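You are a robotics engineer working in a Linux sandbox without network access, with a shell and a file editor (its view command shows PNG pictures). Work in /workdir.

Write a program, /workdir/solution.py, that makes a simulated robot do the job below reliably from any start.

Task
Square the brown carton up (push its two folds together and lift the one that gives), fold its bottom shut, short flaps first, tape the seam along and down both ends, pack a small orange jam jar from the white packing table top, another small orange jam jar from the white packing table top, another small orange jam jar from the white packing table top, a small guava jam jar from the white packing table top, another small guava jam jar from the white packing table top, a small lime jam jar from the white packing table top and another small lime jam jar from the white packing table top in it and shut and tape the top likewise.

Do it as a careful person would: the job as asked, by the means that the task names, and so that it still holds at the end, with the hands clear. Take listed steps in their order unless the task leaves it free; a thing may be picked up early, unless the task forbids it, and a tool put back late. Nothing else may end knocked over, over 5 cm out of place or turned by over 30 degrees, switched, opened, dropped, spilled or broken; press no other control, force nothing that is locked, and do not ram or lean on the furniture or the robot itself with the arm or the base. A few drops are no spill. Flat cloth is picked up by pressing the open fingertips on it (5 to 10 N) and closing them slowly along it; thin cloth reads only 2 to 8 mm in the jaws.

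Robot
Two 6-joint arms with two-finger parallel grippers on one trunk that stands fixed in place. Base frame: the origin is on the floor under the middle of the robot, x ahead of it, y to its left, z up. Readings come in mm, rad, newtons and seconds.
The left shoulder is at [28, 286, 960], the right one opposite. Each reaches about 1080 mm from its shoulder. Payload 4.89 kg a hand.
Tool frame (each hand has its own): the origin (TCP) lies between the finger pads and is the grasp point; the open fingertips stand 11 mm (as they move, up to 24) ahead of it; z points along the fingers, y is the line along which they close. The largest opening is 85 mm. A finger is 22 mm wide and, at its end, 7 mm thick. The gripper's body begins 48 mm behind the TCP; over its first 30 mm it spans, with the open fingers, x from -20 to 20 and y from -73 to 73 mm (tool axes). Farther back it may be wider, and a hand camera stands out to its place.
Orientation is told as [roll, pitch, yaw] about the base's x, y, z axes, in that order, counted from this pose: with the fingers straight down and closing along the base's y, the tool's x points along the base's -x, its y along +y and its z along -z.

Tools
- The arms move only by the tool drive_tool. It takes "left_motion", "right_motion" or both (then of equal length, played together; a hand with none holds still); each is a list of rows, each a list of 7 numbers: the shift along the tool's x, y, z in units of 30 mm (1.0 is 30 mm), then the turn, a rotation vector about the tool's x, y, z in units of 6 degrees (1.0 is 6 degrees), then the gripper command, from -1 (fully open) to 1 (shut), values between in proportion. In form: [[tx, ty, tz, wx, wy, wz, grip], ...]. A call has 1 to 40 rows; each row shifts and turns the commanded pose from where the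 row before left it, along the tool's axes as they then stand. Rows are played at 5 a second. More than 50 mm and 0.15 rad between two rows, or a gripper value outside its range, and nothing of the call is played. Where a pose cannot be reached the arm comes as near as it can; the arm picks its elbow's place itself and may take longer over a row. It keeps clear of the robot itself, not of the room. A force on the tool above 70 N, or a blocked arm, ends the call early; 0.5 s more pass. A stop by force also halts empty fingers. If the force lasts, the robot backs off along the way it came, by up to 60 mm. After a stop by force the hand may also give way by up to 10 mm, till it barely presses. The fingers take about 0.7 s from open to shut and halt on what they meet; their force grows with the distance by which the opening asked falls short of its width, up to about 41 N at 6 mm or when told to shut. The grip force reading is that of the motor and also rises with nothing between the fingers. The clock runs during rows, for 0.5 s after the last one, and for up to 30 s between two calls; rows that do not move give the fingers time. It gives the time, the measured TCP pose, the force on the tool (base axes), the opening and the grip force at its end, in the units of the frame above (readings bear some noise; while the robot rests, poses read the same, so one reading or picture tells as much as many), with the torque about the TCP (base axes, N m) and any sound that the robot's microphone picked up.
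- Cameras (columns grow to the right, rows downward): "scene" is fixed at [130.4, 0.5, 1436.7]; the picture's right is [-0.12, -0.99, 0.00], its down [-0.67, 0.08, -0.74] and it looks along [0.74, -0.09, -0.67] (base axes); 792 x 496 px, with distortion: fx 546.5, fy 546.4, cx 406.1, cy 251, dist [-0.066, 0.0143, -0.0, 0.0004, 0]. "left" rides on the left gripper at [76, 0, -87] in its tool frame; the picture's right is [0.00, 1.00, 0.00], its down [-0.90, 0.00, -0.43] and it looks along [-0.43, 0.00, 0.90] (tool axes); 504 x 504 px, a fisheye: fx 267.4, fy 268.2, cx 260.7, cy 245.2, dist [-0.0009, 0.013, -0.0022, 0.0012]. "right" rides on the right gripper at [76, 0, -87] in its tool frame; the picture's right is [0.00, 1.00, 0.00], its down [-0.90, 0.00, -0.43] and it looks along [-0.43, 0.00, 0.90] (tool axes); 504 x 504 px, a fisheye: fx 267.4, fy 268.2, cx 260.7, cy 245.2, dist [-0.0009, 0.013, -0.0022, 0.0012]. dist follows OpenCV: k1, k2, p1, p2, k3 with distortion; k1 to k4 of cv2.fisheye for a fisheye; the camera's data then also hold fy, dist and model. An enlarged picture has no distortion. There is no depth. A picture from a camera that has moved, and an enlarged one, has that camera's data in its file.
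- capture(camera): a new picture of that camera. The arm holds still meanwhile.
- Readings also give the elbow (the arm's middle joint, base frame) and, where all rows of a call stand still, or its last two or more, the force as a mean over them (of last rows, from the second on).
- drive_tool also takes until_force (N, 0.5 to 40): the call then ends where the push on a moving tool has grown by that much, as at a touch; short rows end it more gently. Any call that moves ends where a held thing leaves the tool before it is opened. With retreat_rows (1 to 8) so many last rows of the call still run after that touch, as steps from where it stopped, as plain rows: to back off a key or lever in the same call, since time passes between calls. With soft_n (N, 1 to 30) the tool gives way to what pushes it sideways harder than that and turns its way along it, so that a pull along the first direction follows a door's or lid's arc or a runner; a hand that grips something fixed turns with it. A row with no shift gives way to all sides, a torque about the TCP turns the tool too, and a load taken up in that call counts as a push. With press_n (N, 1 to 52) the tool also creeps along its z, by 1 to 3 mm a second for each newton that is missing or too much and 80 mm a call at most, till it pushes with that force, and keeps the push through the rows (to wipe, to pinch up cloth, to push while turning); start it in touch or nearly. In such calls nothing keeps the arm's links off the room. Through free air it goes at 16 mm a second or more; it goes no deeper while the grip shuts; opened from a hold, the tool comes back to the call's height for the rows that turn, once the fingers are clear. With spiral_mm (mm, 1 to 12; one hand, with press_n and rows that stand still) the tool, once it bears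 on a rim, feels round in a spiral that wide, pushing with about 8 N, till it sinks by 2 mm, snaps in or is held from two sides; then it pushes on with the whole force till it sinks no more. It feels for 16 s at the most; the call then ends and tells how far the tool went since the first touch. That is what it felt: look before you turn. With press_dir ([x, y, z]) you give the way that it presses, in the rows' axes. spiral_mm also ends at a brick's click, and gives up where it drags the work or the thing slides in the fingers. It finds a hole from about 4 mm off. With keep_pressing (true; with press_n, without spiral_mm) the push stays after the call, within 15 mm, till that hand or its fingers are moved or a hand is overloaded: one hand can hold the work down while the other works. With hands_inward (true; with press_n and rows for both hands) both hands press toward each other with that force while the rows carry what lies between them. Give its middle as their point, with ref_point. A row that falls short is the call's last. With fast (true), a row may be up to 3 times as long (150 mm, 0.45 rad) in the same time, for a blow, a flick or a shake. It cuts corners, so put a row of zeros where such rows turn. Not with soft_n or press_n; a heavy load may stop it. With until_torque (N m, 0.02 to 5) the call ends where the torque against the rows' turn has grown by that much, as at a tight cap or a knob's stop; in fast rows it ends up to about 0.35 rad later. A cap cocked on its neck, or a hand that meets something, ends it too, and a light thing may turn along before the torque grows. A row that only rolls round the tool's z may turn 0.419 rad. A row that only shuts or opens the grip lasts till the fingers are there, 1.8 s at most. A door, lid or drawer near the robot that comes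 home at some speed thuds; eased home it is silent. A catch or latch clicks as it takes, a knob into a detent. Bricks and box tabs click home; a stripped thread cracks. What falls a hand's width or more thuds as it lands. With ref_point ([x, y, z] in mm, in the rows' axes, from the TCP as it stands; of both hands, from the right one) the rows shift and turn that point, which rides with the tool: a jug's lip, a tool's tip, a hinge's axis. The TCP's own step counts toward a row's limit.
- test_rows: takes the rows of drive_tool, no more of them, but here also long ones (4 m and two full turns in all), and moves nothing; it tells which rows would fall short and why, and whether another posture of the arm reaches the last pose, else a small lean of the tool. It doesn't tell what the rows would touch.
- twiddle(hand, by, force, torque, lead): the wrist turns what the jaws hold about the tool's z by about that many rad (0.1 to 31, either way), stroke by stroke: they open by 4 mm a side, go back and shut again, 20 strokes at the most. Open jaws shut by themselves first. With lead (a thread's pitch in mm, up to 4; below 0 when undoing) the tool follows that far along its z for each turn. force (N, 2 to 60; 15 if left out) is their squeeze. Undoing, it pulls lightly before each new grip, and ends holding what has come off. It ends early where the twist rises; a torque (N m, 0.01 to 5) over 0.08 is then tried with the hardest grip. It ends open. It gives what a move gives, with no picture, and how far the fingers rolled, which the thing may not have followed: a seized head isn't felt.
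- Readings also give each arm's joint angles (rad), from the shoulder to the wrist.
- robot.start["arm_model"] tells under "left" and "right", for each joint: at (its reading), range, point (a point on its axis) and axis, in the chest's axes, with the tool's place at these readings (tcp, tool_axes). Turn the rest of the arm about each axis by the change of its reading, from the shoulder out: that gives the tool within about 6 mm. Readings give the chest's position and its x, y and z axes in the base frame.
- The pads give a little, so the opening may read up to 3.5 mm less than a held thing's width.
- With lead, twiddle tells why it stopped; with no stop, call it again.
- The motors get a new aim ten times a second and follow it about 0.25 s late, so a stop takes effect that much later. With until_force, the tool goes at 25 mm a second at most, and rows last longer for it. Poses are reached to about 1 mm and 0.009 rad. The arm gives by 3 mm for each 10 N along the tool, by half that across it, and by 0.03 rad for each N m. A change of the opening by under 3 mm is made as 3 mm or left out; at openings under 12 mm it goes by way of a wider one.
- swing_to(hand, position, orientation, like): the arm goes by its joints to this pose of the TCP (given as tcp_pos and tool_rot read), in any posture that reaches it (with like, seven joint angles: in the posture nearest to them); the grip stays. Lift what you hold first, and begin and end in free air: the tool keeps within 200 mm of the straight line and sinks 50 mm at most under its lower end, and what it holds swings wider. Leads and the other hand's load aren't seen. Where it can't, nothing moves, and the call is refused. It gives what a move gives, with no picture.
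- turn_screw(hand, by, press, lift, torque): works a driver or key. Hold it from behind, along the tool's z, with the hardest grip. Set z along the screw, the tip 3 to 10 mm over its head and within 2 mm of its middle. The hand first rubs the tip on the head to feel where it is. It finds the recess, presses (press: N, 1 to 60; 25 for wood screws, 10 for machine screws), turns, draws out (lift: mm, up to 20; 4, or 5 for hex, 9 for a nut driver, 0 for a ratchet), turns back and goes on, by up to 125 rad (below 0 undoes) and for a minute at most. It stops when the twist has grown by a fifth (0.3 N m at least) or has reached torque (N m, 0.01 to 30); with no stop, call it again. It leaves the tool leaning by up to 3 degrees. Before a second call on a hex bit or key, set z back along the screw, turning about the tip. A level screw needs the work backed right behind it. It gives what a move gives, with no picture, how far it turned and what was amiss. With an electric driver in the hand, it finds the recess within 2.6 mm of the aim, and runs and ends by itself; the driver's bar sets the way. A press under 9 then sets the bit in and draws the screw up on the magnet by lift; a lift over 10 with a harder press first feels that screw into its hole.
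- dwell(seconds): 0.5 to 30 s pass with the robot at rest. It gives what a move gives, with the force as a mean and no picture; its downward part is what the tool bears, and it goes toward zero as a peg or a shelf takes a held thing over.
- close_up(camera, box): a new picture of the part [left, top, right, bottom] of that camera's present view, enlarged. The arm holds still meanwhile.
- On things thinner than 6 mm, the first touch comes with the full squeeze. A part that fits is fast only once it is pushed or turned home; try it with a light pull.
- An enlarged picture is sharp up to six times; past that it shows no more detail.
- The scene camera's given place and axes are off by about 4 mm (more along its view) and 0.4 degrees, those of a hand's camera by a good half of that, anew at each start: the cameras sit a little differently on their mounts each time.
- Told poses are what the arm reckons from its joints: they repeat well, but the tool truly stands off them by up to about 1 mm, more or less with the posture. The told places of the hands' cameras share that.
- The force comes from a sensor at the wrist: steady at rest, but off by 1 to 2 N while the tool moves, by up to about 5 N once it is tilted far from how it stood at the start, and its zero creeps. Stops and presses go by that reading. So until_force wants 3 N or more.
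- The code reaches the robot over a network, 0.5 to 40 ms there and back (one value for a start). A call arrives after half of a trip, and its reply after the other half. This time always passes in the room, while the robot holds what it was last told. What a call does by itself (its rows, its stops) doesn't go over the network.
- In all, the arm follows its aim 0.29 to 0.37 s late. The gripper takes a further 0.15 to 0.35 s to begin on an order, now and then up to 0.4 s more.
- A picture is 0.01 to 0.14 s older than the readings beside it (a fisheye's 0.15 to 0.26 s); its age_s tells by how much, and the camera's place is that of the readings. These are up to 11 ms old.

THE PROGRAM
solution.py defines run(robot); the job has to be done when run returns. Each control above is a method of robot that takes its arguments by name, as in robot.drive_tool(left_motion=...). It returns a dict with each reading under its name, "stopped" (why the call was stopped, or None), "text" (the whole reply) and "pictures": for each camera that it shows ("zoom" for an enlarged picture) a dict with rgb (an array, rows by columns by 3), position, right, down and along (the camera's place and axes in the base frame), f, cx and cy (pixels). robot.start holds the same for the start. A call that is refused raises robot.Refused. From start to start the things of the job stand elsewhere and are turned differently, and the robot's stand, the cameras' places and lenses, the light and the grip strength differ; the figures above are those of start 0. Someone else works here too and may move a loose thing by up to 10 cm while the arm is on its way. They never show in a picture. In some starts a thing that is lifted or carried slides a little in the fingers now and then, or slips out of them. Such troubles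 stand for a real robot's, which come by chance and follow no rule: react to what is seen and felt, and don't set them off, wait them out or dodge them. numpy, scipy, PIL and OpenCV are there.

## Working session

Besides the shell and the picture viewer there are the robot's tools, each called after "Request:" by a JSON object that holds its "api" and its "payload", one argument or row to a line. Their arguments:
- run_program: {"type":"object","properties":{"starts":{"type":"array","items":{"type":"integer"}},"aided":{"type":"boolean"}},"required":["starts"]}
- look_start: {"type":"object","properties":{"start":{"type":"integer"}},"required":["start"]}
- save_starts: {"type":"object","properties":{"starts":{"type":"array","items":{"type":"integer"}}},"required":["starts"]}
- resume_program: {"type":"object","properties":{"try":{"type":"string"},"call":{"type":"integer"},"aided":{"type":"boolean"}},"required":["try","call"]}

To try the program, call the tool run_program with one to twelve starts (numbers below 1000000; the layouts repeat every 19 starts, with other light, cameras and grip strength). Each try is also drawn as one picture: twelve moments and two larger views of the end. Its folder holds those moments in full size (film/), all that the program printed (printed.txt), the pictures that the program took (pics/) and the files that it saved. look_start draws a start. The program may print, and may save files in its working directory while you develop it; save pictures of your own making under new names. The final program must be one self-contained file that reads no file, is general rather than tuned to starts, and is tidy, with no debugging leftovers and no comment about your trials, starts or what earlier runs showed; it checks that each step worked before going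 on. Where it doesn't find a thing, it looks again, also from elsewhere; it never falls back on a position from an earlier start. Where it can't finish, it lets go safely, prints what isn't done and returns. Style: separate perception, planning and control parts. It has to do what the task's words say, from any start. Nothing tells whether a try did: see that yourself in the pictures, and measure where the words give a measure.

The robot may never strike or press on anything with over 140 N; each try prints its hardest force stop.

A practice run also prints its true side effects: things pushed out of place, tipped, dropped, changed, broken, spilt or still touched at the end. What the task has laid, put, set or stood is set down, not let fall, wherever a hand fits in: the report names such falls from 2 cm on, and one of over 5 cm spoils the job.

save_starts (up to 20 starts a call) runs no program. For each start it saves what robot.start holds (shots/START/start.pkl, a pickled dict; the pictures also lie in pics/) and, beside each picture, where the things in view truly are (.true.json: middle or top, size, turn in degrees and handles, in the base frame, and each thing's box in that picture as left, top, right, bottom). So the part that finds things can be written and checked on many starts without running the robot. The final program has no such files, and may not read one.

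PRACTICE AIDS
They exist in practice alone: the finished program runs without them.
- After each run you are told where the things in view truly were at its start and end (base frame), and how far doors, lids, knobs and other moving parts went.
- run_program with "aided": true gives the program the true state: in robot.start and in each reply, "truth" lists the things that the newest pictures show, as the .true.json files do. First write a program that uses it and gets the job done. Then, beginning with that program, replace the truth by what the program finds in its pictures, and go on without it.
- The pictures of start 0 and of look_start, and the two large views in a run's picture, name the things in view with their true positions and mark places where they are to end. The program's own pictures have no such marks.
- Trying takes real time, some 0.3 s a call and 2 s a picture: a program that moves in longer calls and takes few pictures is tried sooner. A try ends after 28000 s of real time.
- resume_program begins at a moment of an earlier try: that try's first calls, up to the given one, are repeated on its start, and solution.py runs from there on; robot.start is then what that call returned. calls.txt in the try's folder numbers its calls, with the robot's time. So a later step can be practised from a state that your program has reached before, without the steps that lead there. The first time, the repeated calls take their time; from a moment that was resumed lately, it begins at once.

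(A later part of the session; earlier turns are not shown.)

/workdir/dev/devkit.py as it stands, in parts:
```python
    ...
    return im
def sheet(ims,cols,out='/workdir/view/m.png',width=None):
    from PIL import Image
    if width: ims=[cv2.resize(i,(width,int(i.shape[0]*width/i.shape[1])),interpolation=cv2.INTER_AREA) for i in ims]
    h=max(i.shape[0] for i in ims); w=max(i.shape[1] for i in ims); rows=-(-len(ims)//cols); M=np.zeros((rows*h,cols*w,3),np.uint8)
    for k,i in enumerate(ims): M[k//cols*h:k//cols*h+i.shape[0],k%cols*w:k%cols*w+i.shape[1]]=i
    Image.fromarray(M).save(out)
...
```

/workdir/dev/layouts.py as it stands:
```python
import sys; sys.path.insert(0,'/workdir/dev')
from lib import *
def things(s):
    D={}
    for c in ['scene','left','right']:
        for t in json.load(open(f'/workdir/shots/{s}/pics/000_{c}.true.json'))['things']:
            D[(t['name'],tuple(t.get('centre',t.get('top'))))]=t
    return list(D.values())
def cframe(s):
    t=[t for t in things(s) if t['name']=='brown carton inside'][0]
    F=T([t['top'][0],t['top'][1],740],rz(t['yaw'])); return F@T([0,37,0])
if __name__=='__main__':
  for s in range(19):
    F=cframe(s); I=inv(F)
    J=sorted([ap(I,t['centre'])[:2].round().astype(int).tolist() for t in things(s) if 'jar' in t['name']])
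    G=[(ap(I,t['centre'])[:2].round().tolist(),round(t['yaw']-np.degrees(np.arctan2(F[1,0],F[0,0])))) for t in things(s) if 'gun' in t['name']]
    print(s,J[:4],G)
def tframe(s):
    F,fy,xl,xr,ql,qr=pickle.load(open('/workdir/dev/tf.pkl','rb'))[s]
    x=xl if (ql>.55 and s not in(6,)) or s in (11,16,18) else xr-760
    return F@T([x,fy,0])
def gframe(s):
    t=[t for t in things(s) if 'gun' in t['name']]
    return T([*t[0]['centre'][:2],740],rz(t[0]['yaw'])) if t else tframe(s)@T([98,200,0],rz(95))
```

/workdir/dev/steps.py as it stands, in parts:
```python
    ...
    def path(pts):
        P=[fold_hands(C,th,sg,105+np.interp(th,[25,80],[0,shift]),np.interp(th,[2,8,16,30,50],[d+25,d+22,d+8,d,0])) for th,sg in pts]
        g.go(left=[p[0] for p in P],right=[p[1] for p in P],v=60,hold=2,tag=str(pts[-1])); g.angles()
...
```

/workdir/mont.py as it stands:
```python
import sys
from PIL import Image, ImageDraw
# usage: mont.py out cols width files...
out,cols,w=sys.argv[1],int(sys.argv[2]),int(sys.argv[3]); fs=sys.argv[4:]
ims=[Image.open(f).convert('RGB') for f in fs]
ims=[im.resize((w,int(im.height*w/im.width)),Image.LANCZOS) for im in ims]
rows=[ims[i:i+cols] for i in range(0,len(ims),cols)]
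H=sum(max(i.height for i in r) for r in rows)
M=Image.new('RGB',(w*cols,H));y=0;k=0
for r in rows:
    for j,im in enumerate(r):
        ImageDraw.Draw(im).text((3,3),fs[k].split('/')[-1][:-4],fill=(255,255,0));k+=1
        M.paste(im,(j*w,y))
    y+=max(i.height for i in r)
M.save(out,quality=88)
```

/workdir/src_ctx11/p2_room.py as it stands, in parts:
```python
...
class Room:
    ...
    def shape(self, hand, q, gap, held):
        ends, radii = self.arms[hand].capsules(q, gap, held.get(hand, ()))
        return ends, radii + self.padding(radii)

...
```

```bash
cd /workdir; cat src/p5a_views.py src/p5b_find.py src/p5c_scene.py
```

```text
# ----------------------------------------------------------------------------
# Perception: pictures, and fitting a model's edges to them
# ----------------------------------------------------------------------------

HIDDEN, WHITE, BROWN, ORANGE, RED, GREEN, PLAIN = range(7)


def tints(rgb):
    """Red over green and green over blue, as logarithms: they hardly change with the brightness."""
    return -np.diff(np.log(rgb + 4.0), axis=-1)


def white_tint(picture):
    """The tint that white things have in this camera."""
    rgb = cv2.blur(picture['rgb'], (3, 3))[::3, ::3].reshape(-1, 3)
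    rgb = rgb[rgb.max(1) < 250]
    bright = tints(rgb[rgb.min(1) > np.percentile(rgb.min(1), 70)])
    white = np.median(bright[np.argsort(np.linalg.norm(bright, axis=1))[:len(bright) // 20]], 0)
    for _ in range(4):
        white = np.median(bright[np.linalg.norm(bright - white, axis=1) < 0.07], 0)
    return white


class View:
    """One picture and its camera; points are given in the work frame."""

    def __init__(self, camera, picture, frame, white):
        axes = np.c_[picture['right'], picture['down'], picture['along']]
        self.camera, self.pose = camera, inv(frame) @ pose(picture['position'], axes)
        self.focal, self.centre = vec(picture['f'], picture.get('fy', picture['f'])), vec(picture['cx'], picture['cy'])
        self.fisheye, self.dist = picture.get('model') == 'fisheye', picture.get('dist', np.zeros(5))
        self.rgb = cv2.GaussianBlur(picture['rgb'].astype(np.float32), (0, 0), 0.7)
        self.white, tint = white, tints(self.rgb) - white
        depth, hue = np.linalg.norm(tint, axis=-1), np.degrees(np.arctan2(tint[..., 1], tint[..., 0]))
        self.kinds = np.select([self.rgb.max(-1) < 35,
                                (depth < 0.12) & (self.rgb.min(-1) > 65),
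                                (depth > 0.3) & (hue > 110) & (hue < 175),
                                (depth > 0.35) & (hue > -20) & (hue < 19),
                                (tint[..., 0] > 0.33) & (hue > 19) & (hue < 75),
                                (depth > 0.14) & (hue > 25) & (hue < 80)], [PLAIN, WHITE, GREEN, RED, ORANGE, BROWN], PLAIN)
        if self.fisheye:
            rows, columns = np.indices(self.kinds.shape)
            self.kinds[np.hypot(columns - self.centre[0], rows - self.centre[1]) > 1.08 * self.focal[0]] = HIDDEN

    @property
    def place(self):
        return self.pose[:3, 3]

    def changed(self, frame=np.eye(4), mount=np.eye(4)):
        """This picture with points given in another frame, or with a camera that sits off its told place by mount."""
        view = copy.copy(self)
        view.pose = inv(frame) @ self.pose @ mount
        return view

    def project(self, points):
        p, k = apply(inv(self.pose), points), self.dist
        radius = np.hypot(p[..., 0], p[..., 1]) + 1e-9
        angle = np.arctan2(radius, p[..., 2])
        if self.fisheye:
            bent = angle * np.polyval([k[3], k[2], k[1], k[0], 1], angle ** 2)
        else:
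            bent = np.tan(np.minimum(angle, 1.0))
            bent = bent * np.polyval([k[4], k[1], k[0], 1], bent ** 2)
        return self.centre + self.focal * p[..., :2] * (bent / radius)[..., None]

    def close_to(self, points):
        """Whether these points are near enough to show small things well."""
        return np.linalg.norm(points - self.place, axis=-1) < 2.2 * self.focal[0]

    def rays(self, pixels):
        flat = (np.asarray(pixels, float) - self.centre) / self.focal
        bent = np.linalg.norm(flat, axis=-1, keepdims=True) + 1e-9
        angles = np.linspace(0, 1.5 if self.fisheye else 1.0, 600)
        table = self.project(apply(self.pose, np.c_[np.sin(angles), 0 * angles, np.cos(angles)]))
        angle = np.interp(bent, (table[:, 0] - self.centre[0]) / self.focal[0], angles)
        return np.concatenate([flat / bent * np.sin(angle), np.cos(angle)], -1) @ self.pose[:3, :3].T

    def kind(self, pixels):
        """The kind of colour at these pixels."""
        column, row = np.moveaxis(np.rint(pixels).astype(int), -1, 0)
        inside = (column >= 0) & (row >= 0) & (column < self.kinds.shape[1]) & (row < self.kinds.shape[0])
        return np.where(inside, self.kinds[row * inside, column * inside], HIDDEN)

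    def colours(self, pixels):
        flat = np.float32(pixels).reshape(len(pixels), -1, 2)
        return cv2.remap(self.rgb, flat, None, cv2.INTER_LINEAR).reshape(*pixels.shape[:-1], 3)

    def tints_at(self, pixels):
        """The tints at those of the pixels that are in view."""
        return tints(self.colours(pixels))[self.kind(pixels) != HIDDEN] - self.white

    def without(self, capsules=(), boxes=(), level=0.0):
        """This picture less the parts in which these capsules and boxes hide the plane at this level."""
        rays = self.rays(np.stack(np.indices(self.kinds.shape)[::-1], -1)[2::4, 2::4])
        ends = self.place + rays * (level - self.place[2]) / np.minimum(rays[..., 2:], -0.05)
        met = covered(boxes, self.place, ends, 1.0)
        for (a, b), radius in capsules:
            met |= segment_gap(self.place, ends, a, b) < radius
        view = copy.copy(self)
        view.kinds = np.where(cv2.resize(np.uint8(met), self.kinds.shape[::-1], interpolation=cv2.INTER_NEAREST), HIDDEN, self.kinds)
        return view


def grid(*axes):
    return np.array(list(itertools.product(*[np.atleast_1d(a) for a in axes])), float)


def placed(x):
    return pose((x[0], x[1], 0), rz(x[2]))


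def numbers(place):
    return vec(place[0, 3], place[1, 3], heading(place))


def colour_score(views, probes, places):
    """How well the colours suit a thing at each place (x, y, angle); a probe is points and a mark for each kind."""
    c, s, total = cos(places[:, 2:]), sin(places[:, 2:]), 0
    for points, marks in probes:
        x, y, z = points.T
        moved = np.stack([places[:, :1] + c * x - s * y, places[:, 1:2] + s * x + c * y, z + 0 * c], -1)
        table = np.array([marks.get(kind, 0.0) for kind in range(PLAIN + 1)])
        kinds = np.array([view.kind(view.project(moved)) for view in views])
        total = total + (table[kinds].sum(0) / np.maximum((kinds != HIDDEN).sum(0), 1)).mean(1)
    return total


def search(score, centre, spread, count):
    """The place round centre with the highest score: a random search that closes in on its best finds."""
    chance, spread = np.random.default_rng(0), vec(*spread)
    places = centre + spread * chance.uniform(-1, 1, (count, 3))
    for scale in (0.15, 0.08, 0.04, 0.02, 0):
        off = (np.abs(places - centre) / spread).max(1)
        best = places[np.argsort(0.02 * off + (off > 1.2) - score(places))[:40]]
        places = np.vstack([best, np.repeat(best, 15, 0) + scale * spread * chance.normal(size=(600, 3))])
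    return best[0]


def search_place(views, probes, centre, spread, count=2500):
    return search(functools.partial(colour_score, views, probes), centre, spread, count)


def line(a, b, step=10.0, margin=4.0):
    """A straight edge as short pieces, each a pair of points."""
    a, b = np.asarray(a, float), np.asarray(b, float)
    length = np.linalg.norm(b - a)
    at = np.linspace(margin, length - margin, max(2, int(round(length / step))))[:, None, None] + [[-0.5], [0.5]]
    return a + at * (b - a) / length


def circle(centre, radius, count=36):
    angles = np.linspace(0, 360, count, endpoint=False)[:, None] + [-1, 1]
    return vec(*centre) + radius * np.stack([cos(angles), sin(angles), 0 * angles], -1)


def box_edges(half, step=16.0):
    """The edges of a box round the origin, but for very short ones."""
    corners = grid(*[(-h, h) for h in half])
    return np.concatenate([line(a, b, step) for a, b in itertools.combinations(corners, 2)
                           if (a != b).sum() == 1 and np.linalg.norm(a - b) > step])


def covered(boxes, eye, points, length=np.inf):
    """Whether the rays from eye through these points meet a box (a frame and half sizes) within length times that way."""
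    met = np.zeros(points.shape[:-1], bool)
    for frame, half in boxes:
        start = apply(inv(frame), eye)
        way = apply(inv(frame), points) - start + 1e-9
        low, high = (-np.array(half) - start) / way, (np.array(half) - start) / way
        met |= np.minimum(low, high).max(-1).clip(0) < np.maximum(low, high).min(-1).clip(None, length)
    return met


def on_outline(boxes, pieces, eye):
    """Which pieces of the boxes' edges lie on their common outline, seen from eye."""
    middle = pieces.mean(1)
    aside = unit(np.cross(middle - eye, pieces[:, 1] - pieces[:, 0]) + 1e-9)
    far, near, next_, beyond = covered(boxes, eye, middle + vec(-6, -0.7, 0.7, 6)[:, None, None] * aside)
    return (near & ~next_ & ~beyond) | (next_ & ~near & ~far)


def find_edges(view, pieces, reach):
    """The strongest colour step across each piece, within reach pixels: its place, normal and strength."""
    ends = view.project(pieces)
    middle, along = ends.mean(1), unit(ends[:, 1] - ends[:, 0] + 1e-9)
    normal = along[:, ::-1] * (1, -1)
    offsets = np.arange(-reach - 1, reach + 1.01, 0.5)
    across = middle[:, None] + offsets[:, None] * normal[:, None]
    colours = view.colours(across[:, :, None] + np.arange(-2, 3)[:, None] * along[:, None, None]).mean(2)
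    step = (colours[:, 4:] - colours[:, :-4]) / (colours.mean(1, keepdims=True) + 12)
    grey = step.mean(-1)
    strength = np.hypot(grey, 2 * np.linalg.norm(step - grey[..., None], axis=-1))
    peaks = np.where((strength[:, 1:-1] >= strength[:, 2:]) & (strength[:, 1:-1] >= strength[:, :-2]), strength[:, 1:-1], 0)
    best = 1 + np.argmax(np.sqrt(peaks) * np.exp(-0.5 * (offsets[3:-3] / reach) ** 2), 1)
    low, peak, high = (strength[np.arange(len(best)), best + k] for k in (-1, 0, 1))
    found = offsets[best + 2] + np.clip(0.25 * (low - high) / np.minimum(low - 2 * peak + high, -1e-6), -0.25, 0.25)
    in_view = (view.kind(across[:, ::2]) != HIDDEN).all(1)
    return middle + found[:, None] * normal, normal, np.where(in_view, peak * peaks.any(1), -1)


@dataclasses.dataclass
class Shape:
    """Edges that depend on some numbers x, which lie within about spread of start.

    pieces(x) gives the edges; shown(x, eye) tells which of their pieces show from there."""

    start: np.ndarray
    spread: np.ndarray
    pieces: object
    shown: object = lambda x, eye: True


def nudge(x):
    """A small motion, from three lengths and three angles."""
    return pose(x[:3], Rotation.from_rotvec(np.radians(x[3:])).as_matrix())


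def fit_edges(views, shape, reaches, moved=lambda view, x: view):
    """Fit a shape's numbers so that its edges lie on those of the pictures; moved lets them shift the cameras too.

    Returns the numbers and, for each picture and piece, 1 if it was found, 0 if not and nan if it is not in view."""
    start, spread = np.array(shape.start, float), np.array(shape.spread, float)
    x = start.copy()
    for reach in reaches:
        pieces = shape.pieces(x)
        pixels, normal, strength = map(np.array, zip(*[find_edges(moved(view, x), pieces, reach) for view in views]))
        shown = np.array([shape.shown(x, view.place) & (s >= 0) for view, s in zip(views, strength)])
        weight = shown * np.clip((strength - 0.03) / 0.1, 0, 1)

        def misses(x):
            middles = shape.pieces(x).mean(1)
            return (([moved(view, x).project(middles) for view in views] - pixels) * normal).sum(-1)

        miss = misses(x)
        slope = np.stack([(misses(x + 0.01 * d) - miss).ravel() * 100 for d in np.diag(spread)], 1)
        for scale in (reach / 2, reach / 4, reach / 6):
            w = (weight / (1 + (miss / max(scale, 0.6)) ** 2) ** 2).ravel()
            x -= spread * np.linalg.solve(slope.T * w @ slope + np.eye(len(x)), slope.T * w @ miss.ravel() + (x - start) / spread)
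            miss = misses(x)
    return x, np.where(shown, (np.abs(miss) < 1.5) & (weight > 0.1), np.nan)


def fit_mounts(views, shapes):
    """How each camera sits off its told place, so that all pictures agree on where these shapes are."""
    cameras, cuts = sorted({view.camera for view in views}), np.cumsum([len(shape.start) for shape in shapes])

    def parts(x):
        return zip(shapes, np.split(x, cuts))

    def mount(camera, x):
        return nudge(x[cuts[-1]:].reshape(-1, 6)[cameras.index(camera)])

    whole = Shape(np.concatenate([shape.start for shape in shapes] + [np.zeros(6 * len(cameras))]),
                  np.concatenate([shape.spread for shape in shapes] + [(2, 2, 4, 0.25, 0.25, 0.25)] * len(cameras)),
                  lambda x: np.concatenate([shape.pieces(part) for shape, part in parts(x)]),
                  lambda x, eye: np.concatenate([shape.shown(part, eye) for shape, part in parts(x)]))
    x, _ = fit_edges(views, whole, (8, 5, 3, 2), lambda view, x: view.changed(mount=mount(view.camera, x)))
    return {camera: mount(camera, x) for camera in cameras}


def share(found, least=10):
    """The share of the pieces in view that were found; 0 if there are too few to tell."""
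    return float(np.nansum(found) / max(np.isfinite(found).sum(), 2 * least))


# ----------------------------------------------------------------------------
# Perception: finding each thing
# ----------------------------------------------------------------------------

def search_table(views, ahead, angle):
    """Roughly the frame of a table about so far ahead and so turned: x along its front edge from the left end, z up."""
    length, depth = TABLE_SIZE
    points = grid(np.arange(-length / 2 - 100, length / 2 + 101, 40), np.arange(-depth / 2 - 260, 100, 40), 0)
    inset = np.minimum(length / 2 - np.abs(points[:, 0]), points[:, 1] + depth / 2)
    probes = [(points[(inset > 0) & (inset < 130)], {WHITE: 1, RED: 1, GREEN: 1, BROWN: 0.2}), (points[inset < 0], {WHITE: -3})]
    return placed(search_place(views, probes, vec(ahead, 0, angle), (160, 480, 25), 4000)) @ shift(-length / 2, -depth / 2)


def table_shape(back, loose):
    """The table's edges; its frame lies about back behind the work frame, at a height that is known to about loose."""
    length, depth = TABLE_SIZE
    edges = [((0, 0, 0), (length, 0, 0)), ((length, 0, 0), (length, depth / 2, 0)), ((0, 0.8 * depth, 0), (0, 0, 0))]
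    upper = np.concatenate([line(a, b, 15) for a, b in edges])
    both, outward = np.concatenate([upper, upper - TABLE_BOARD * UP]), np.cross(upper[:, 1] - upper[:, 0], UP)

    def shown(x, eye):
        outside = ((apply(inv(placed(x)), eye) - upper[:, 0]) * outward).sum(1) > 0
        return np.r_[~outside, outside]

    return Shape(vec(0, back, 0, 0), vec(30, 30, 4, loose), lambda x: apply(shift(z=x[3]) @ placed(x), both), shown)


def fit_table(views, loose):
    """The table's frame near that of the views, and how sure that is."""
    x, found = max((fit_edges(views, table_shape(back, loose), (24, 12, 6, 4)) for back in (0, -30, 30)), key=lambda f: share(f[1]))
    return shift(z=x[3]) @ placed(x), share(found, 30)
< truncated lines 299-397 >
...d(view, tool, grip):
    starts = [vec(slide, 0, 0, 0, droop, 0) for droop in (0, 4, 8, -4, 12, 17) for slide in (0, 7, -7)]
    return find_in_hand(view, tool, grip, (GUN_ROLL, (4, 1.5, 1.5, 1, 5, 1)), starts)


LID_HUES = {'guava': (-25, 21), 'orange': (21, 100), 'lime': (110, 175)}
LID_RADIUS, LID_HEIGHT = 20.0, 14.5
JAM = 19.0, 3.0, 27.0                 # its radius, and from where to where it fills the jar


def lid_shape(place):
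    """The upper rim of the lid of a jar that stands near place, and the near side of its lower one."""
    ring = circle((0, 0, 0), LID_RADIUS, 24)
    rims = np.concatenate([ring, ring - LID_HEIGHT * UP]) + (place[2] + JAR_HEIGHT) * UP
    return Shape(place[:2], vec(5, 5), lambda x: rims + (*x, 0),
                 lambda x, eye: np.r_[np.ones(len(ring), bool), ((eye - (*x, 0)) * ring[:, 0]).sum(1) > 3 * LID_RADIUS ** 2])


def lid_kind(view, place):
    """The kind of jam, from the strongest colours of the lid; None if it has none."""
    tint = view.tints_at(view.project(grid(*[(-11, -4, 4, 11)] * 2, (JAR_HEIGHT, JAR_HEIGHT - LID_HEIGHT)) + place))
    if len(tint) < 12:
        return None
    tint = np.median(tint[np.argsort(-np.linalg.norm(tint, axis=1))[:len(tint) // 3]], 0)
    hue = np.degrees(np.arctan2(tint[1], tint[0]))
    return next((kind for kind, (low, high) in LID_HUES.items() if low < hue <= high and np.linalg.norm(tint) > 0.3), None)


def lid_coloured(view, place):
    """Whether there is colour all along the near side of a lid at place, and some on its top, which may glare."""
    ring = circle((0, 0, 0), 1, 24)[:, 0]
    near = ring[ring @ unit((view.place - place) * (1, 1, 0)) > 0.35]
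    side, top = (np.linalg.norm(view.tints_at(view.project(place + JAR_HEIGHT * UP + points)), axis=1)
                 for points in (LID_RADIUS * near - 0.55 * LID_HEIGHT * UP, np.vstack([15 * ring, 7 * ring[::3]])))
    return len(side) > 1 and len(top) > 1 and np.percentile(side, 15) > 0.25 and np.median(top) > 0.12


def fit_lid(view, place):
    """The place of a standing jar, from the rims of its lid; and how sure that is."""
    x, found = fit_edges([view], lid_shape(place), (4, 2.5, 1.5))
    return vec(*x, place[2]), share(found, 10)


def lid_scores(view, points, step):
    """How much like a lid's rim the picture is round each of a grid of points."""
    pixels = view.project(points)
    seen = (view.kind(pixels) != HIDDEN) & view.close_to(points)
    slopes = np.stack(np.gradient(np.log(view.colours(pixels) + 12), axis=(0, 1)), -1)
    angles, score, total = np.arange(0, 360, 15), 0, 0
    for angle in angles:
        radial = vec(cos(angle), sin(angle))
        outward, along = (np.sum((slopes @ d) ** 2, -1) for d in (radial, radial[::-1] * (1, -1)))
        back = -np.rint(LID_RADIUS / step * radial).astype(int)
        score = score + np.roll(seen * (outward - along) / (outward + along + 0.003), back, (0, 1))
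        total = total + np.roll(seen, back, (0, 1))
    return score / np.maximum(total, 0.85 * len(angles))


def find_jars(view, low, high, floor=0.0, step=2.0):
    """The kinds and places of the jars that stand on this floor between low and high."""
    xs, ys = (np.arange(a - LID_RADIUS, b + LID_RADIUS, step) for a, b in zip(low, high))
    points = grid(xs, ys, floor + JAR_HEIGHT).reshape(len(xs), len(ys), 3)
    score, jars = lid_scores(view, points, step) * ((points[..., :2] > low) & (points[..., :2] < high)).all(-1), []
    while score.max() > 0.45:
        peak = points[np.unravel_index(score.argmax(), score.shape)]
        score *= np.linalg.norm(points - peak, axis=-1) > LID_RADIUS / 2
        behind = (peak - view.place) * (1, 1, 0) * LID_HEIGHT / (view.place - peak)[2]
        for top, least in ((peak, 0.68), (peak + behind, 0.8)):           # the rim that stands out may be the lower one
            place, sure = fit_lid(view, top - JAR_HEIGHT * UP)
            kind = lid_kind(view, place)
            if kind and sure > least and lid_coloured(view, place):
                jars.append((kind, place))
                body = segment_gap(view.place, 2 * points - view.place, place, place + 30 * UP) < JAR_RADIUS
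                score *= (1 - 0.5 * body) * (np.linalg.norm(points - top, axis=-1) > 1.9 * LID_RADIUS)
                break
    return jars


def find_jar_in_hand(view, tool, grip):
    """The grip on a jar that was taken from straight above, with its x toward the camera."""
    ring = circle((0, 0, JAR_HEIGHT), LID_RADIUS, 48)
    rims = np.concatenate([ring, ring[ring[:, 0] @ grip[:3, 0] > 0.5 * LID_RADIUS] - LID_HEIGHT * UP])
    starts = [vec(0, 0, -sunk, *(tilt * grip[:3, 1])) for tilt in (0, 12, -12) for sunk in (0, 6)]
    return find_in_hand(view, tool, grip, (rims, (3, 3, 4, 4, 4, 0.01)), starts)


def meets_cylinder(start, ways, radius, low, high):
    """Which rays from start meet a cylinder round the z axis."""
    nearest = -(start[..., :2] * ways[..., :2]).sum(-1) / (ways[..., :2] ** 2).sum(-1)
    ends = (vec(low, high)[:, None, None] - start[..., 2]) / ways[..., 2]
    points = start + np.clip(nearest, ends.min(0), ends.max(0))[..., None] * ways
    return np.hypot(points[..., 0], points[..., 1]) < radius


def jar_score(frames, eye, rays, depth):
    """How well a jar at each frame explains the depth of colour along these rays; its label may hide the jam."""
    start, ways = (eye - frames[:, None, :3, 3]) @ frames[:, :3, :3], rays @ frames[:, :3, :3] + 1e-9
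    neck, vivid = JAR_HEIGHT - LID_HEIGHT, depth > 0.3
    lid = meets_cylinder(start, ways, LID_RADIUS, neck, JAR_HEIGHT)
    lid &= (start[..., 2] > neck) | ~meets_cylinder(start, ways, LID_RADIUS, 0, neck)
    jam = meets_cylinder(start, ways, *JAM) & ~lid
    strong = 0.7 + 0.3 * depth / np.percentile(depth[vivid], 90)
    return (lid @ np.where(vivid, strong, -1.5) + jam @ np.where(vivid, 0.85, -0.03)) / max(vivid.sum(), 100)


def find_loose_jar(view, near, reach):
    """The frame of the foot of the one jar that shows on the bare table, standing or lying; and how sure that is."""
    pixels = view.project(grid(*[np.arange(a - reach, a + reach, 3) for a in near[:2]], JAR_RADIUS))
    pixels = pixels[view.kind(pixels) != HIDDEN]
    rays = view.rays(pixels)
    spots, below = (view.place + rays * (z - view.place[2]) / rays[:, 2:] for z in (JAR_RADIUS, 0))
    depth = np.linalg.norm(view.tints_at(pixels), axis=1) * ((below[:, :2] > 6) & (below[:, :2] < vec(*TABLE_SIZE) - 6)).all(1)
    vivid = spots[depth > 0.3]
    if len(vivid) < 40:
        return None, 0.0
    vivid = vivid[::len(vivid) // 600 + 1]
    centre = vivid[(np.linalg.norm(vivid - vivid[:, None], axis=-1) < 30).sum(1).argmax()]
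    close, found = np.linalg.norm(spots - centre, axis=1) < 65, []
    for rest in (np.eye(4), JAR_LYING):
        def score(places):
            return jar_score(np.array([placed(x) for x in places]) @ rest, view.place, rays[close], depth[close])

        x = search(score, vec(*centre[:2], 0), (35, 35, 180), 1500)
        found.append((placed(x) @ rest, score(x[None])[0]))
    return max(found, key=lambda f: f[1])


def tape_contrast(views, top):
    """How much the seam stands out from the card beside it, along the top and down both ends; nan where none shows it."""
    spots = [(x, LID - HINGE, UP) for x in range(-96, 97, 12)]
    spots += [(end * OUTSIDE[0], z, vec(end, 0, 0)) for end in (-1, 1) for z in (-12, -22, -32)]
    contrast = np.full(len(spots), np.nan)
    for view, (i, (x, z, normal)) in itertools.product(views, enumerate(spots)):
        points = apply(top, grid(x, (-44, -36, -14, -8, 8, 14, 36, 44), z))
        pixels = view.project(points)
        if unit(view.place - points[3]) @ top[:3, :3] @ normal > 0.2 and (view.kind(pixels) != HIDDEN).all():
            shades = np.log(view.colours(pixels) + 4).reshape(4, 2, 3).mean(1)
            contrast[i] = np.fmax(contrast[i], np.linalg.norm(shades[[1, 2]] - shades[[0, 3]], axis=1).min())
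    return contrast


def shows_tape(views, top):
    """Whether the pictures show tape along the seam and on the ends, as far as these are in view."""
    along, near, far = np.split(tape_contrast(views, top), (17, 20))
    return np.isfinite(along).sum() > 8 and (along < 0.1).sum() < 2 and (near < 0.1).sum() < 2 and (far < 0.1).sum() < 2


# ----------------------------------------------------------------------------
# Perception: what is known of the things on the table
# ----------------------------------------------------------------------------

def distinct(jars):
    """These jars, less each that stands where an earlier one does."""
    kept = []
    for jar in jars:
        if all(np.linalg.norm(jar[1] - place) > 1.8 * LID_RADIUS for _, place in kept):
            kept.append(jar)
    return kept


class Scene:
    """Takes pictures, keeps the things' places, and with them the room's obstacles."""

    SURE = 0.5

    def __init__(self, hands, room):
        self.hands, self.room = hands, room
        self.whites = {camera: white_tint(picture) for camera, picture in hands.robot.start['pictures'].items()}
        self.mounts = dict.fromkeys(self.whites, np.eye(4))
        self.leaflet = self.gun = self.carton = None
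        self.jars = []

    def view(self, camera, picture=None):
        """A camera's picture, new unless it is given, with the arms left out."""
        picture = picture or self.hands.call('capture', camera=camera)['pictures'][camera]
        view = View(camera, picture, self.hands.frame, self.whites[camera]).changed(mount=self.mounts[camera])
        for h, arm in self.room.arms.items():
            ends, radii = arm.capsules(arm.joints([self.hands.pose(h)])[0], self.hands.gap(h))
            parts = [8, 11, 12] if h == camera else slice(None)
            view = view.without(zip(ends[0, parts], radii[parts] + (4 if h == camera else 8)))
        return view

    def reframe(self, frame, views=()):
        """Make frame, given in the present work frame, the work frame."""
        self.hands.frame = self.hands.frame @ frame
        self.room.place_robot(self.hands.chest())
        for view in views:
            view.pose = inv(frame) @ view.pose

    def update(self, **things):
        self.__dict__.update(things)
        self.room.solids = {'table': table_solids(), 'around': surroundings(), 'leaflet': leaflet_solids(self.leaflet),
                            'carton': self.carton.solids(), 'gun': [] if self.gun is None else gun_solids(self.gun),
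                            'jars': jar_solids([place for _, place in self.jars])}

    def find_table(self, views):
        """Make the table's frame the work frame; tells whether it was found."""
        frame, sure = find_table(views)
        if sure >= self.SURE:
            self.reframe(frame, views)
        return sure >= self.SURE

    def survey(self, views, loose):
        """Find everything afresh, with the table's height known to about loose; returns what is still in doubt."""
        frame, table = fit_table(views, loose)
        self.reframe(frame, views)
        leaflet, drawn = find_leaflet(views)
        close = [view for view in views if view.fisheye]
        carton, flat = find_carton(close, Carton(pose((300, 180, 0)), None, 2), (1.5, 1, 1, 1, 1), (170, 130, 45))
        gun, red = find_gun(close, pose((150, 200, 0), rz(90)), (150, 150, 90))
        self.update(leaflet=leaflet, carton=carton, gun=gun, jars=[])
        self.see_jars(close[-4:])
        doubts = [name for name, sure in dict(table=table, leaflet=drawn, carton=flat, gun=red).items() if sure < self.SURE]
        return doubts + ['jars'] * (len(self.jars) < len(JAR_ORDER))

    def calibrate(self, views):
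        """Find how the cameras sit on their mounts, from the things as they were found in these views."""
        shapes = [table_shape(0, 0.01), gun_shape(self.gun), carton_shape(self.carton, (1.5, 1, 1, 1, 1))]
        self.mounts = fit_mounts(views, shapes + [lid_shape(place) for _, place in self.jars])
        return [view.changed(mount=self.mounts[view.camera]) for view in views]

    def see_carton(self, views, guesses, loose):
        """Find the carton, which should be about like one of the guesses; tells whether it was found."""
        carton, sure = max((find_carton(views, guess, loose) for guess in guesses), key=lambda f: f[1])
        if sure >= self.SURE:
            self.update(carton=carton)
        return sure >= self.SURE

    def see_gun(self, views, guess, reach=(130, 130, 60)):
        gun, sure = find_gun(views, guess, reach)
        if sure >= self.SURE:
            self.update(gun=gun)
        return sure >= self.SURE

    def carton_stayed(self, views):
        carton, sure = fit_carton(views, self.carton, (1, 2, 2, 2, 2))
        return sure >= self.SURE and apart(carton.place, self.carton.place) < 10

    def bare(self, view, level):
        """The view less what the leaflet and the carton hide of the plane at this level, and less the gun."""
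        slope = pose(R=rx(np.degrees(np.arctan2(LEAFLET_SLOPE[2], LEAFLET_SLOPE[1]))))
        view = view.without(boxes=[(self.leaflet @ slope @ shift(y=150), (210, 150, 1)),
                                   *[(frame, vec(*half) + 3) for frame, half in self.carton.panels()]], level=level)
        return view if self.gun is None else view.without(boxes=[(self.gun @ shift(0, 0, 29), (158, 66, 30))])

    def see_loose_jar(self, view, near, reach):
        """The frame of the foot of a jar near there that is not one of the known ones, or None."""
        view = self.bare(view, 0).without([((place + 5 * UP, place + 45 * UP), 27) for _, place in self.jars])
        foot, sure = find_loose_jar(view, near, reach)
        return foot if sure >= 0.6 else None

    def forget(self, place):
        self.update(jars=[jar for jar in self.jars if np.linalg.norm(jar[1] - place) > LID_RADIUS])

    def see_jars(self, views):
        """Note the jars that show on the table, and forget those that plainly have gone; returns the former."""
        views = [self.bare(view, JAR_HEIGHT) for view in views]
        found = [(view, *jar) for view in views for jar in find_jars(view, (30, 15), (TABLE_SIZE[0] - 10, 450))]
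        hidden = []
        for kind, place in self.jars:
            rim = circle(place + JAR_HEIGHT * UP, LID_RADIUS, 12)[:, 0]
            plain = [view for view in views if view.close_to(place) and (view.kind(view.project(rim)) != HIDDEN).all()]
            found += [(view, kind, there) for view in plain for there, sure in [fit_lid(view, place)]
                      if sure > 0.7 and lid_kind(view, there) in (kind, None) and np.linalg.norm(there - place) < 6]
            hidden += [(kind, place)] * (not plain)
        found = [jar[1:] for jar in sorted(found, key=lambda jar: np.linalg.norm(jar[0].place - jar[2]))
                 if min(solid.distance(jar[2] + 10 * UP) for solid in self.room.solids['carton']) > 5]
        self.update(jars=distinct(found + hidden))
        return distinct(found)
```

```bash
cd /workdir; sed -n 30,135p src/p5b_find.py
```

```text
def fit_table(views, loose):
    """The table's frame near that of the views, and how sure that is."""
    x, found = max((fit_edges(views, table_shape(back, loose), (24, 12, 6, 4)) for back in (0, -30, 30)), key=lambda f: share(f[1]))
    return shift(z=x[3]) @ placed(x), share(found, 30)


def find_leaflet(views):
    """The frame of the leaflet's foot, from its two rows of drawings."""
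    def face(across, up):
        points = grid(across, up)
        return points[:, :1] * (1, 0, 0) + points[:, 1:] * LEAFLET_SLOPE

    columns = vec(-150, -50, 50, 150)
    drawn = face((columns[:, None] + (-32, 0, 32)).ravel(), (58, 88, 192, 226))
    blank = np.vstack([face(np.linspace(-190, 190, 12), (12, 26, 126)), face((-203, -100, 0, 100, 203), (45, 72, 100, 200, 230))])
    probes = [(drawn, {BROWN: 1, ORANGE: 1, WHITE: -1}), (blank, {WHITE: 0.7, BROWN: -1, ORANGE: -1})]
    x = search_place(views, probes, vec(TABLE_SIZE[0] / 2 + 20, 370, 0), (130, 90, 15), 5000)
    return placed(x), colour_score(views, probes, x[None])[0]


def find_table(views):
    """The frame of the white table with the leaflet on it, and how sure that is."""
    found = []
    for angle, ahead in itertools.product((-90, -45, 0, 45), (550, 850)):
        rough = search_table(views, ahead, angle)
        fine, sure = fit_table([view.changed(rough) for view in views], 20)
        if sure > 0.3:
            sure = min(sure, find_leaflet([view.changed(rough @ fine) for view in views])[1])
        found.append((rough @ fine, sure))
    return max(found, key=lambda f: f[1])


def varied(carton, x):
    return carton.but(place=placed(x), corner=x[3], upper=tuple(x[4:]))


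def carton_shape(guess, loose):
    """The outline of the carton near the guess, with its corner and upper flaps known to about loose."""
    edges = [box_edges(half) for _, half in guess.panels()]

    def pieces(x):
        return np.concatenate([apply(frame, e) for (frame, _), e in zip(varied(guess, x).panels(), edges)])

    return Shape(np.r_[numbers(guess.place), guess.corner, guess.upper], np.r_[10, 10, 4, loose], pieces,
                 lambda x, eye: on_outline(varied(guess, x).panels(), pieces(x), eye))


def fit_carton(views, guess, loose):
    """The carton near the guess, and how sure that is."""
    x, found = fit_edges(views, carton_shape(guess, loose), (14, 8, 4, 2.5))
    return varied(guess, x), share(found)


def find_carton(views, guess, loose, reach=(130, 130, 35)):
    """As fit_carton; if the carton is not where it was expected, it is searched within reach of there."""
    best = fit_carton(views, guess, loose)
    if best[1] < 0.75:
        home = guess.but(place=np.eye(4)).panels()
        points = np.vstack([apply(frame, grid(0, (-0.9, 0, 0.9), (-0.85, 0.85)) * half) for frame, half in home])
        x = search_place(views, [(points, {BROWN: 0.3, ORANGE: 0.1, WHITE: -1})], numbers(guess.place), reach)
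        best = max(best, fit_carton(views, guess.but(place=placed(x)), loose), key=lambda f: f[1])
    return best


GUN_ROLL = np.concatenate([circle((36.3, 9.4, 52.5), 52.5, 48), circle((36.3, 9.4, 50.7), 36.7, 48),
                           circle((36.3, 9.4, 55.8), 13.8, 16)])
GUN_HANDLE = shift(-87.5, -17.8, 29), (65.0, 10.3, 15.0)


def gun_shape(gun):
    pieces = np.concatenate([GUN_ROLL, apply(GUN_HANDLE[0], box_edges(GUN_HANDLE[1], 5))])

    def shown(x, eye):
        return np.r_[np.ones(len(GUN_ROLL), bool), on_outline([GUN_HANDLE], pieces[len(GUN_ROLL):], apply(inv(placed(x)), eye))]

    return Shape(numbers(gun), vec(8, 8, 4), lambda x: apply(placed(x), pieces), shown)


def find_gun(views, guess, reach):
    """The gun as it lies on the table, from its red hub, its roll and its handle."""
    probes = [(circle((36.3, 9.4, 52), 26, 12)[:, 0], {RED: 1, WHITE: -1, BROWN: -1}),
              (circle((36.3, 9.4, 52), 45, 12)[:, 0], {ORANGE: 0.5, BROWN: 0.3, WHITE: -1, RED: -1}),
              (grid(np.linspace(-145, -30, 8), (-23, -13), 40), {RED: 1, WHITE: -0.5, BROWN: -0.5})]
    x, found = fit_edges(views, gun_shape(placed(search_place(views, probes, numbers(guess), reach, 5000))), (10, 5, 2.5))
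    return placed(x), share(found, 25)


def find_in_hand(view, tool, grip, shape, starts):
    """The grip on a thing that may have slipped, from its shape before the hand's camera; and how sure that is."""
    def slipped(x):
        return shift(*grip[:3, 3]) @ nudge(x) @ shift(*-grip[:3, 3])

    pieces, spread = shape
    best = grip, 0.0
    for start in starts:
        x, found = fit_edges([view], Shape(start, spread, lambda x: apply(tool @ inv(grip) @ slipped(x), pieces)), (10, 5, 3, 1.5))
        best = max(best, (inv(slipped(x)) @ grip, share(found, len(pieces) / 4.5)), key=lambda f: f[1])
        if best[1] > 0.85:
            break
    return best


def find_gun_in_hand(view, tool, grip):
    starts = [vec(slide, 0, 0, 0, droop, 0) for droop in (0, 4, 8, -4, 12, 17) for slide in (0, 7, -7)]
    return find_in_hand(view, tool, grip, (GUN_ROLL, (4, 1.5, 1.5, 1, 5, 1)), starts)
```

```bash
cd /workdir; ls runs/053_start28/pics | grep png | tr '\n' ' '; cat dev/mont.py | head -30; grep -n "class DevJob" -A75 dev/devkit.py
```

```text
000_left.png 000_right.png 000_scene.png 003_left.png 004_right.png 007_left.png 008_right.png 011_left.png 012_right.png 022_left.png 023_right.png 026_left.png 027_right.png 029_left.png 030_right.png 036_left.png 037_right.png 041_left.png 042_right.png 045_left.png 046_right.png 050_left.png 051_right.png 054_left.png 055_right.png 058_left.png 059_right.png 063_left.png 064_right.png 067_left.png 068_right.png 072_left.png 073_right.png 077_left.png 078_right.png 081_left.png 082_right.png 085_left.png 086_right.png 137:class DevJob(Job):
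138-    def __init__(s,robot,resume=None):
139-        Job.__init__(s,DevHands(robot)); s.done=0; s.states={}; s.holder=None
140-        s.scene.__class__=DevScene; s.scene.T={}; s.scene.first=0; s.scene.verbose=True
141-        choose=s.mover.choose
142-        def logged(plans,what,busy=False):
143-            p=choose(plans,what,busy); log('   plan',what,why(s.room,p)); return p
144-        s.mover.choose=logged
145-        if resume:
146-            H=pickle.load(open(rundir(resume[0])+'/steps.pkl','rb')); s.states={k:v for k,v in H.items() if k<=resume[1]}; st=H[resume[1]]; g=s.hands
147-            g.n=resume[1]; g.command,g.opening,g.frame=st['hands']; s.room.place_robot(g.chest()); s.scene.whites=st['whites']; s.scene.mounts=st.get('mounts',s.scene.mounts); s.done=st['done']-('more' not in st and st['done']>=5); s.scene.first=st['first']
148-            s.scene.update(**{**st['things'],'carton':Carton(**st['things']['carton'])}); s.__dict__.update(st.get('more',{}))
149-    def report(s,e):
150-        import traceback
151-        log('RETRY',str(e)[:110],[f'{f.name}:{f.lineno}' for f in traceback.extract_tb(e.__traceback__)[1:] if 'src' in f.filename][:4]); s.scene.view('scene')
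152-    def measure_gun(s):
153-        g=s.grip; r=Job.measure_gun(s); d=inv(g)@s.grip; log('   gun in hand',r,d[:3,3],np.degrees(rotvec(d[:3,:3]))); return r
154-    def save(s):
155-        g,c=s.hands,s.scene
156-        s.states[g.n]=dict(hands=(dict(g.command),dict(g.opening),g.frame),whites=c.whites,mounts=c.mounts,done=s.done,first=c.first+len(glob.glob('v_*.npz')),more=dict(gun_home=s.gun_home),things=dict(leaflet=c.leaflet,gun=c.gun,jars=list(c.jars),carton=dataclasses.asdict(c.carton)))
157-        pickle.dump(s.states,open('steps.pkl','wb'))
158-    def go(s,until=99):
159-        import traceback
160-        try:
161-            for name,step in s.steps()[s.done:until]:
162-                log(f'== {s.done} {name} @call {s.hands.n} t={s.hands.reply["time"]:.0f}'); s.persist(step); s.done+=1; s.save()
163-            log(f'== END {s.done} @call {s.hands.n}')
164-        except Trouble as e: log('TROUBLE',str(e)[:150],[f'{f.name}:{f.lineno}' for f in traceback.extract_tb(e.__traceback__)[1:] if 'src' in f.filename]); s.scene.view('scene')
165-        except Exception: log('CRASH',traceback.format_exc()[-900:])
166-        s.hands.end()
167-def load_view(run,k,frame=None):
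168-    Z=np.load(rundir(run)+f'/v_{k:03d}.npz',allow_pickle=True); m=Z['meta'].item()
169-    v=View(m['cam'],{**m['p'],'rgb':Z['rgb']},m['frame'] if frame is None else frame,m['white']).changed(mount=m.get('mount',np.eye(4))); v.kinds[Z['hidden']]=HIDDEN; v.meta=m; v.id=k; return v
170-
171-def run_views(d,calibrated=True):
172-    """all views of a run folder in its last frame, with its last mounts"""
173-    H=pickle.load(open(d+'/steps.pkl','rb')); st=H[max(H)]; V=[]
174-    for f in sorted(glob.glob(d+'/v_*.npz')):
175-        Z=np.load(f,allow_pickle=True); m=Z['meta'].item(); v=View(m['cam'],{**m['p'],'rgb':Z['rgb']},st['hands'][2],m['white'])
176-        if calibrated and 'mounts' in st: v=v.changed(mount=st['mounts'][m['cam']])
177-        v.kinds[Z['hidden']]=HIDDEN; v.meta=m; v.id=int(f[-7:-4]); V.append(v)
178-    return V,st
179-CAPS=['b0','b1','upper','elb','fore','w1','w2','w3','knuck','cam','box','f1','f2','h0','h1','h2']
180-def where(room,plan,name,place=None):
181-    out=[]; names=[plan.strokes[0][0]]+[n for n,p,_ in plan.strokes[1:] for _ in range(max(map(len,p.values())))]
182-    for h,P in plan.frames.items():
183-        A=room.arms[h]; q,b=A.joints(P if place is None else place@P); e,r=A.capsules(q,plan.gaps[h],plan.held.get(h,())); r=r+room.padding(r)
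184-        pts=e[:,:,:1]+room.ALONG*(e[:,:,1:]-e[:,:,:1])
185-        for i,s in enumerate(room.solids[name]):
186-            d=(s.distance(pts).min(-1)-r)[:,4:]; k=np.unravel_index(d.argmin(),d.shape); out.append((d.min(),f'{h[0]} {name}{i} {names[k[0]]}:{k[0]} {CAPS[k[1]+4]} {d.min():.0f}'))
187-    return min(out)[1]
188-
189-_fj,_st,_fl=find_jar_in_hand,shows_tape,fit_lid
190-def find_jar_in_hand(view,tool,grip):
191-    g,q=_fj(view,tool,grip); d=inv(grip)@g; log(f'   jar in hand v{getattr(view,"id",0)} q{q:.2f}',d[:3,3],np.degrees(rotvec(d[:3,:3]))); return g,q
192-def shows_tape(views,top):
193-    r=_st(views,top); log(f'   tape v{views[-1].id}',r,' '.join('-' if np.isnan(c) else f'{c*100:.0f}' for c in tape_contrast(views,top))); return r
194-def fit_lid(view,place):
195-    p,q=_fl(view,place)
196-    if sys._getframe(1).f_code.co_name=='pack': log(f'   lid v{view.id} q{q:.2f}',p-place)
197-    return p,q
198-
199-def room_of(run,k):
200-    m=load_view(run,k).meta; room=Room(inv(m['frame'])@shift(0,0,960)); sc=Scene.__new__(Scene); sc.room=room
201-    sc.update(leaflet=m['leaflet'],gun=m['gun'],jars=m['jars'],carton=Carton(**m['carton'])); return room,sc,m
202-def pair_why(room,plan,q,place=None):
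203-    (h,)=plan.gaps; A=room.arms; P=plan.frames[h]; a,ra=A[h].capsules(A[h].joints(P if place is None else place@P)[0],plan.gaps[h],plan.held.get(h,())); b,rb=A[OTHER[h]].capsules(q[None],85)
204-    d=segment_gap(a[:,:,None,0],a[:,:,None,1],b[:,None,:,0],b[:,None,:,1])-(ra+room.padding(ra))[:,None]-rb-room.padding(rb); k=np.unravel_index(d.argmin(),d.shape)
205-    return f'{d.min():.0f}@{k[0]}:{CAPS[k[1]]}/{CAPS[k[2]]}'cat: dev/mont.py: No such file or directory
```

```bash
cd /workdir; cat > dev/t_m.py <<'E'
# t_m.py cols width file.. -> view/m.png
import sys,cv2,numpy as np,os
cols,w=int(sys.argv[1]),int(sys.argv[2]); ims=[]
for f in sys.argv[3:]:
    f,_,crop=f.partition('@'); im=cv2.imread(f)
    if crop: x0,y0,x1,y1=map(int,crop.split(',')); im=im[y0:y1,x0:x1]
    s=w/max(im.shape[:2]); im=cv2.resize(im,None,fx=s,fy=s,interpolation=cv2.INTER_CUBIC if s>1 else cv2.INTER_AREA); c=np.zeros((w,w,3),np.uint8); c[:im.shape[0],:im.shape[1]]=im[:w,:w]
    cv2.putText(c,f.split('/')[-3][-7:]+' '+os.path.basename(f)[:-4] if f.count('/')>1 else f,(3,14),0,0.45,(0,255,255),1); ims.append(c)
ims+=[0*ims[0]]*(-len(ims)%cols)
cv2.imwrite('/workdir/view/m.png',np.vstack([np.hstack(ims[i:i+cols]) for i in range(0,len(ims),cols)]))
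E
P=runs/053_start28/pics; rm -f view/m.png; python dev/t_m.py 4 370 $P/000_scene.png $P/007_left.png $P/008_right.png $P/011_left.png $P/012_right.png $P/022_left.png $P/023_right.png $P/026_left.png; sed -n 1,136p dev/devkit.py | cut -c1-260 | head -60
```

```text
"""dev helpers on top of the final parts (exec'd after them)"""
import sys,os,pickle,glob,json,builtins
sys.path.insert(0,'/workdir/dev')
import layouts as LY, lib as LIB
np.set_printoptions(precision=1,suppress=True,linewidth=200)
log=LIB.print
def rundir(r): return f'/workdir/runs/{r}' if type(r)==str else glob.glob(f'/workdir/runs/{r:03d}_*')[0]
def truth_room(s):
    R=[d for d in sorted(glob.glob(f'/workdir/runs/*_start{s}/steps.pkl')) if d.split('/')[3]>'047']; st=None
    if R: H=pickle.load(open(R[-1],'rb')); st=H[min(H)]
    F=st['hands'][2] if st else LY.tframe(s); I=inv(F); room=Room(I@shift(0,0,960)); T=LY.things(s)
    L=[t for t in T if t['name']=='carton leaflet']
    c=apply(I,L[0]['centre']) if L else vec(430,450,0)
    jars={}
    for t in T:
        if 'jar' in t['name']: jars[tuple(t['centre'])]=(t['name'].split()[1],apply(I,t['centre'])*(1,1,0))
    jars=list(jars.values()); gun=I@LY.gframe(s); flat=I@LY.cframe(s)
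    room.leaflet=st['things']['leaflet'] if st else shift(c[0],c[1]-96)
    room.solids=dict(table=table_solids(),around=surroundings(),leaflet=leaflet_solids(room.leaflet),gun=gun_solids(gun),jars=jar_solids([p for _,p in jars]))
    return F,room,gun,flat,jars
def why(room,plan,place=None,others=None):
    """which check binds"""
    out={}; J={}
    for h,P in plan.frames.items():
        q,b=room.arms[h].joints(P if place is None else place@P); J[h]=q; out[h[0]+' reach']=-b.max()-5
        e,r=room.arms[h].capsules(q,plan.gaps[h],plan.held.get(h,())); A=room.arms[h]
        out[h[0]+' self']=A.own_margin(q,e,r).min()
        lim=np.minimum(q-A.LIMITS[:,0],A.LIMITS[:,1]-q).min(0); out[h[0]+f' lim{lim.argmin()+1}']=250*(lim.min()-.04)-.01; out[h[0]+' q5']=250*(q[:,4].min()-.25)-.01
        if np.abs(np.diff(q,axis=0)).max(initial=0)>2: out[h[0]+' jump']=-500
        S=room.solids
        for n in S:
            room.solids={n:S[n]}; out[h[0]+' '+n]=room.margins({h:q},plan.gaps,plan.held,plan.touch).min()+.01
        room.solids=S
    if len(J)==2:
        S=room.solids; room.solids={}; out['pair']=room.margins(J,plan.gaps,plan.held).min()+.02; room.solids=S
    k=min(out,key=out.get); return f'{k} {out[k]:.0f}'
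class Dev(Hands):
    def __init__(s,robot,n=0):
        Hands.__init__(s,robot); s.n=n; s.truth=robot.start.get('truth'); s.tag=''; s.hist={}; s.mem={}
    def call(s,c,**k):
        r=Hands.call(s,c,**k); s.n+=1
        if 'truth' in r: s.truth=r['truth']
        return r
    def say(s):
        r=s.reply
        log(f"[{s.n}] t={r['time']:.0f} {s.tag}",*[f"{h[0].upper()} p{s.pose(h)[:3,3]} f{s.force(h)} g{s.gap(h):.1f}" for h in HANDS],*[LIB.short(l) for l in r['text'].split('\n') if not l.startswith(('time','chest','left_','right_','left joints','right joints
        s.hist[s.n]=(dict(s.command),dict(s.opening),s.frame,dict(s.mem)); pickle.dump(s.hist,open('state2.pkl','wb'))
    def drive(s,*a,**k):
        try: return Hands.drive(s,*a,**k)
        finally: s.say()
    def grip(s,*a,**k): Hands.grip(s,*a,**k); s.tag='grip'; s.say()
    def play(s,plan,*names):
        t=False
        for name,paths,pace in plan.strokes[1:]:
            if name in names or not names: s.tag=name; t=s.move(paths,**pace)
        return t
    def resume(s,run,n):
        H=pickle.load(open(glob.glob(f'/workdir/runs/{run:03d}_*')[0]+'/state2.pkl','rb')); s.hist={k:v for k,v in H.items() if k<=n}
        c,o,s.frame,m=s.hist[max(s.hist)]; s.command,s.opening,s.mem=dict(c),dict(o),dict(m); s.n=n
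    def zoom(s,start,p,rad):
```

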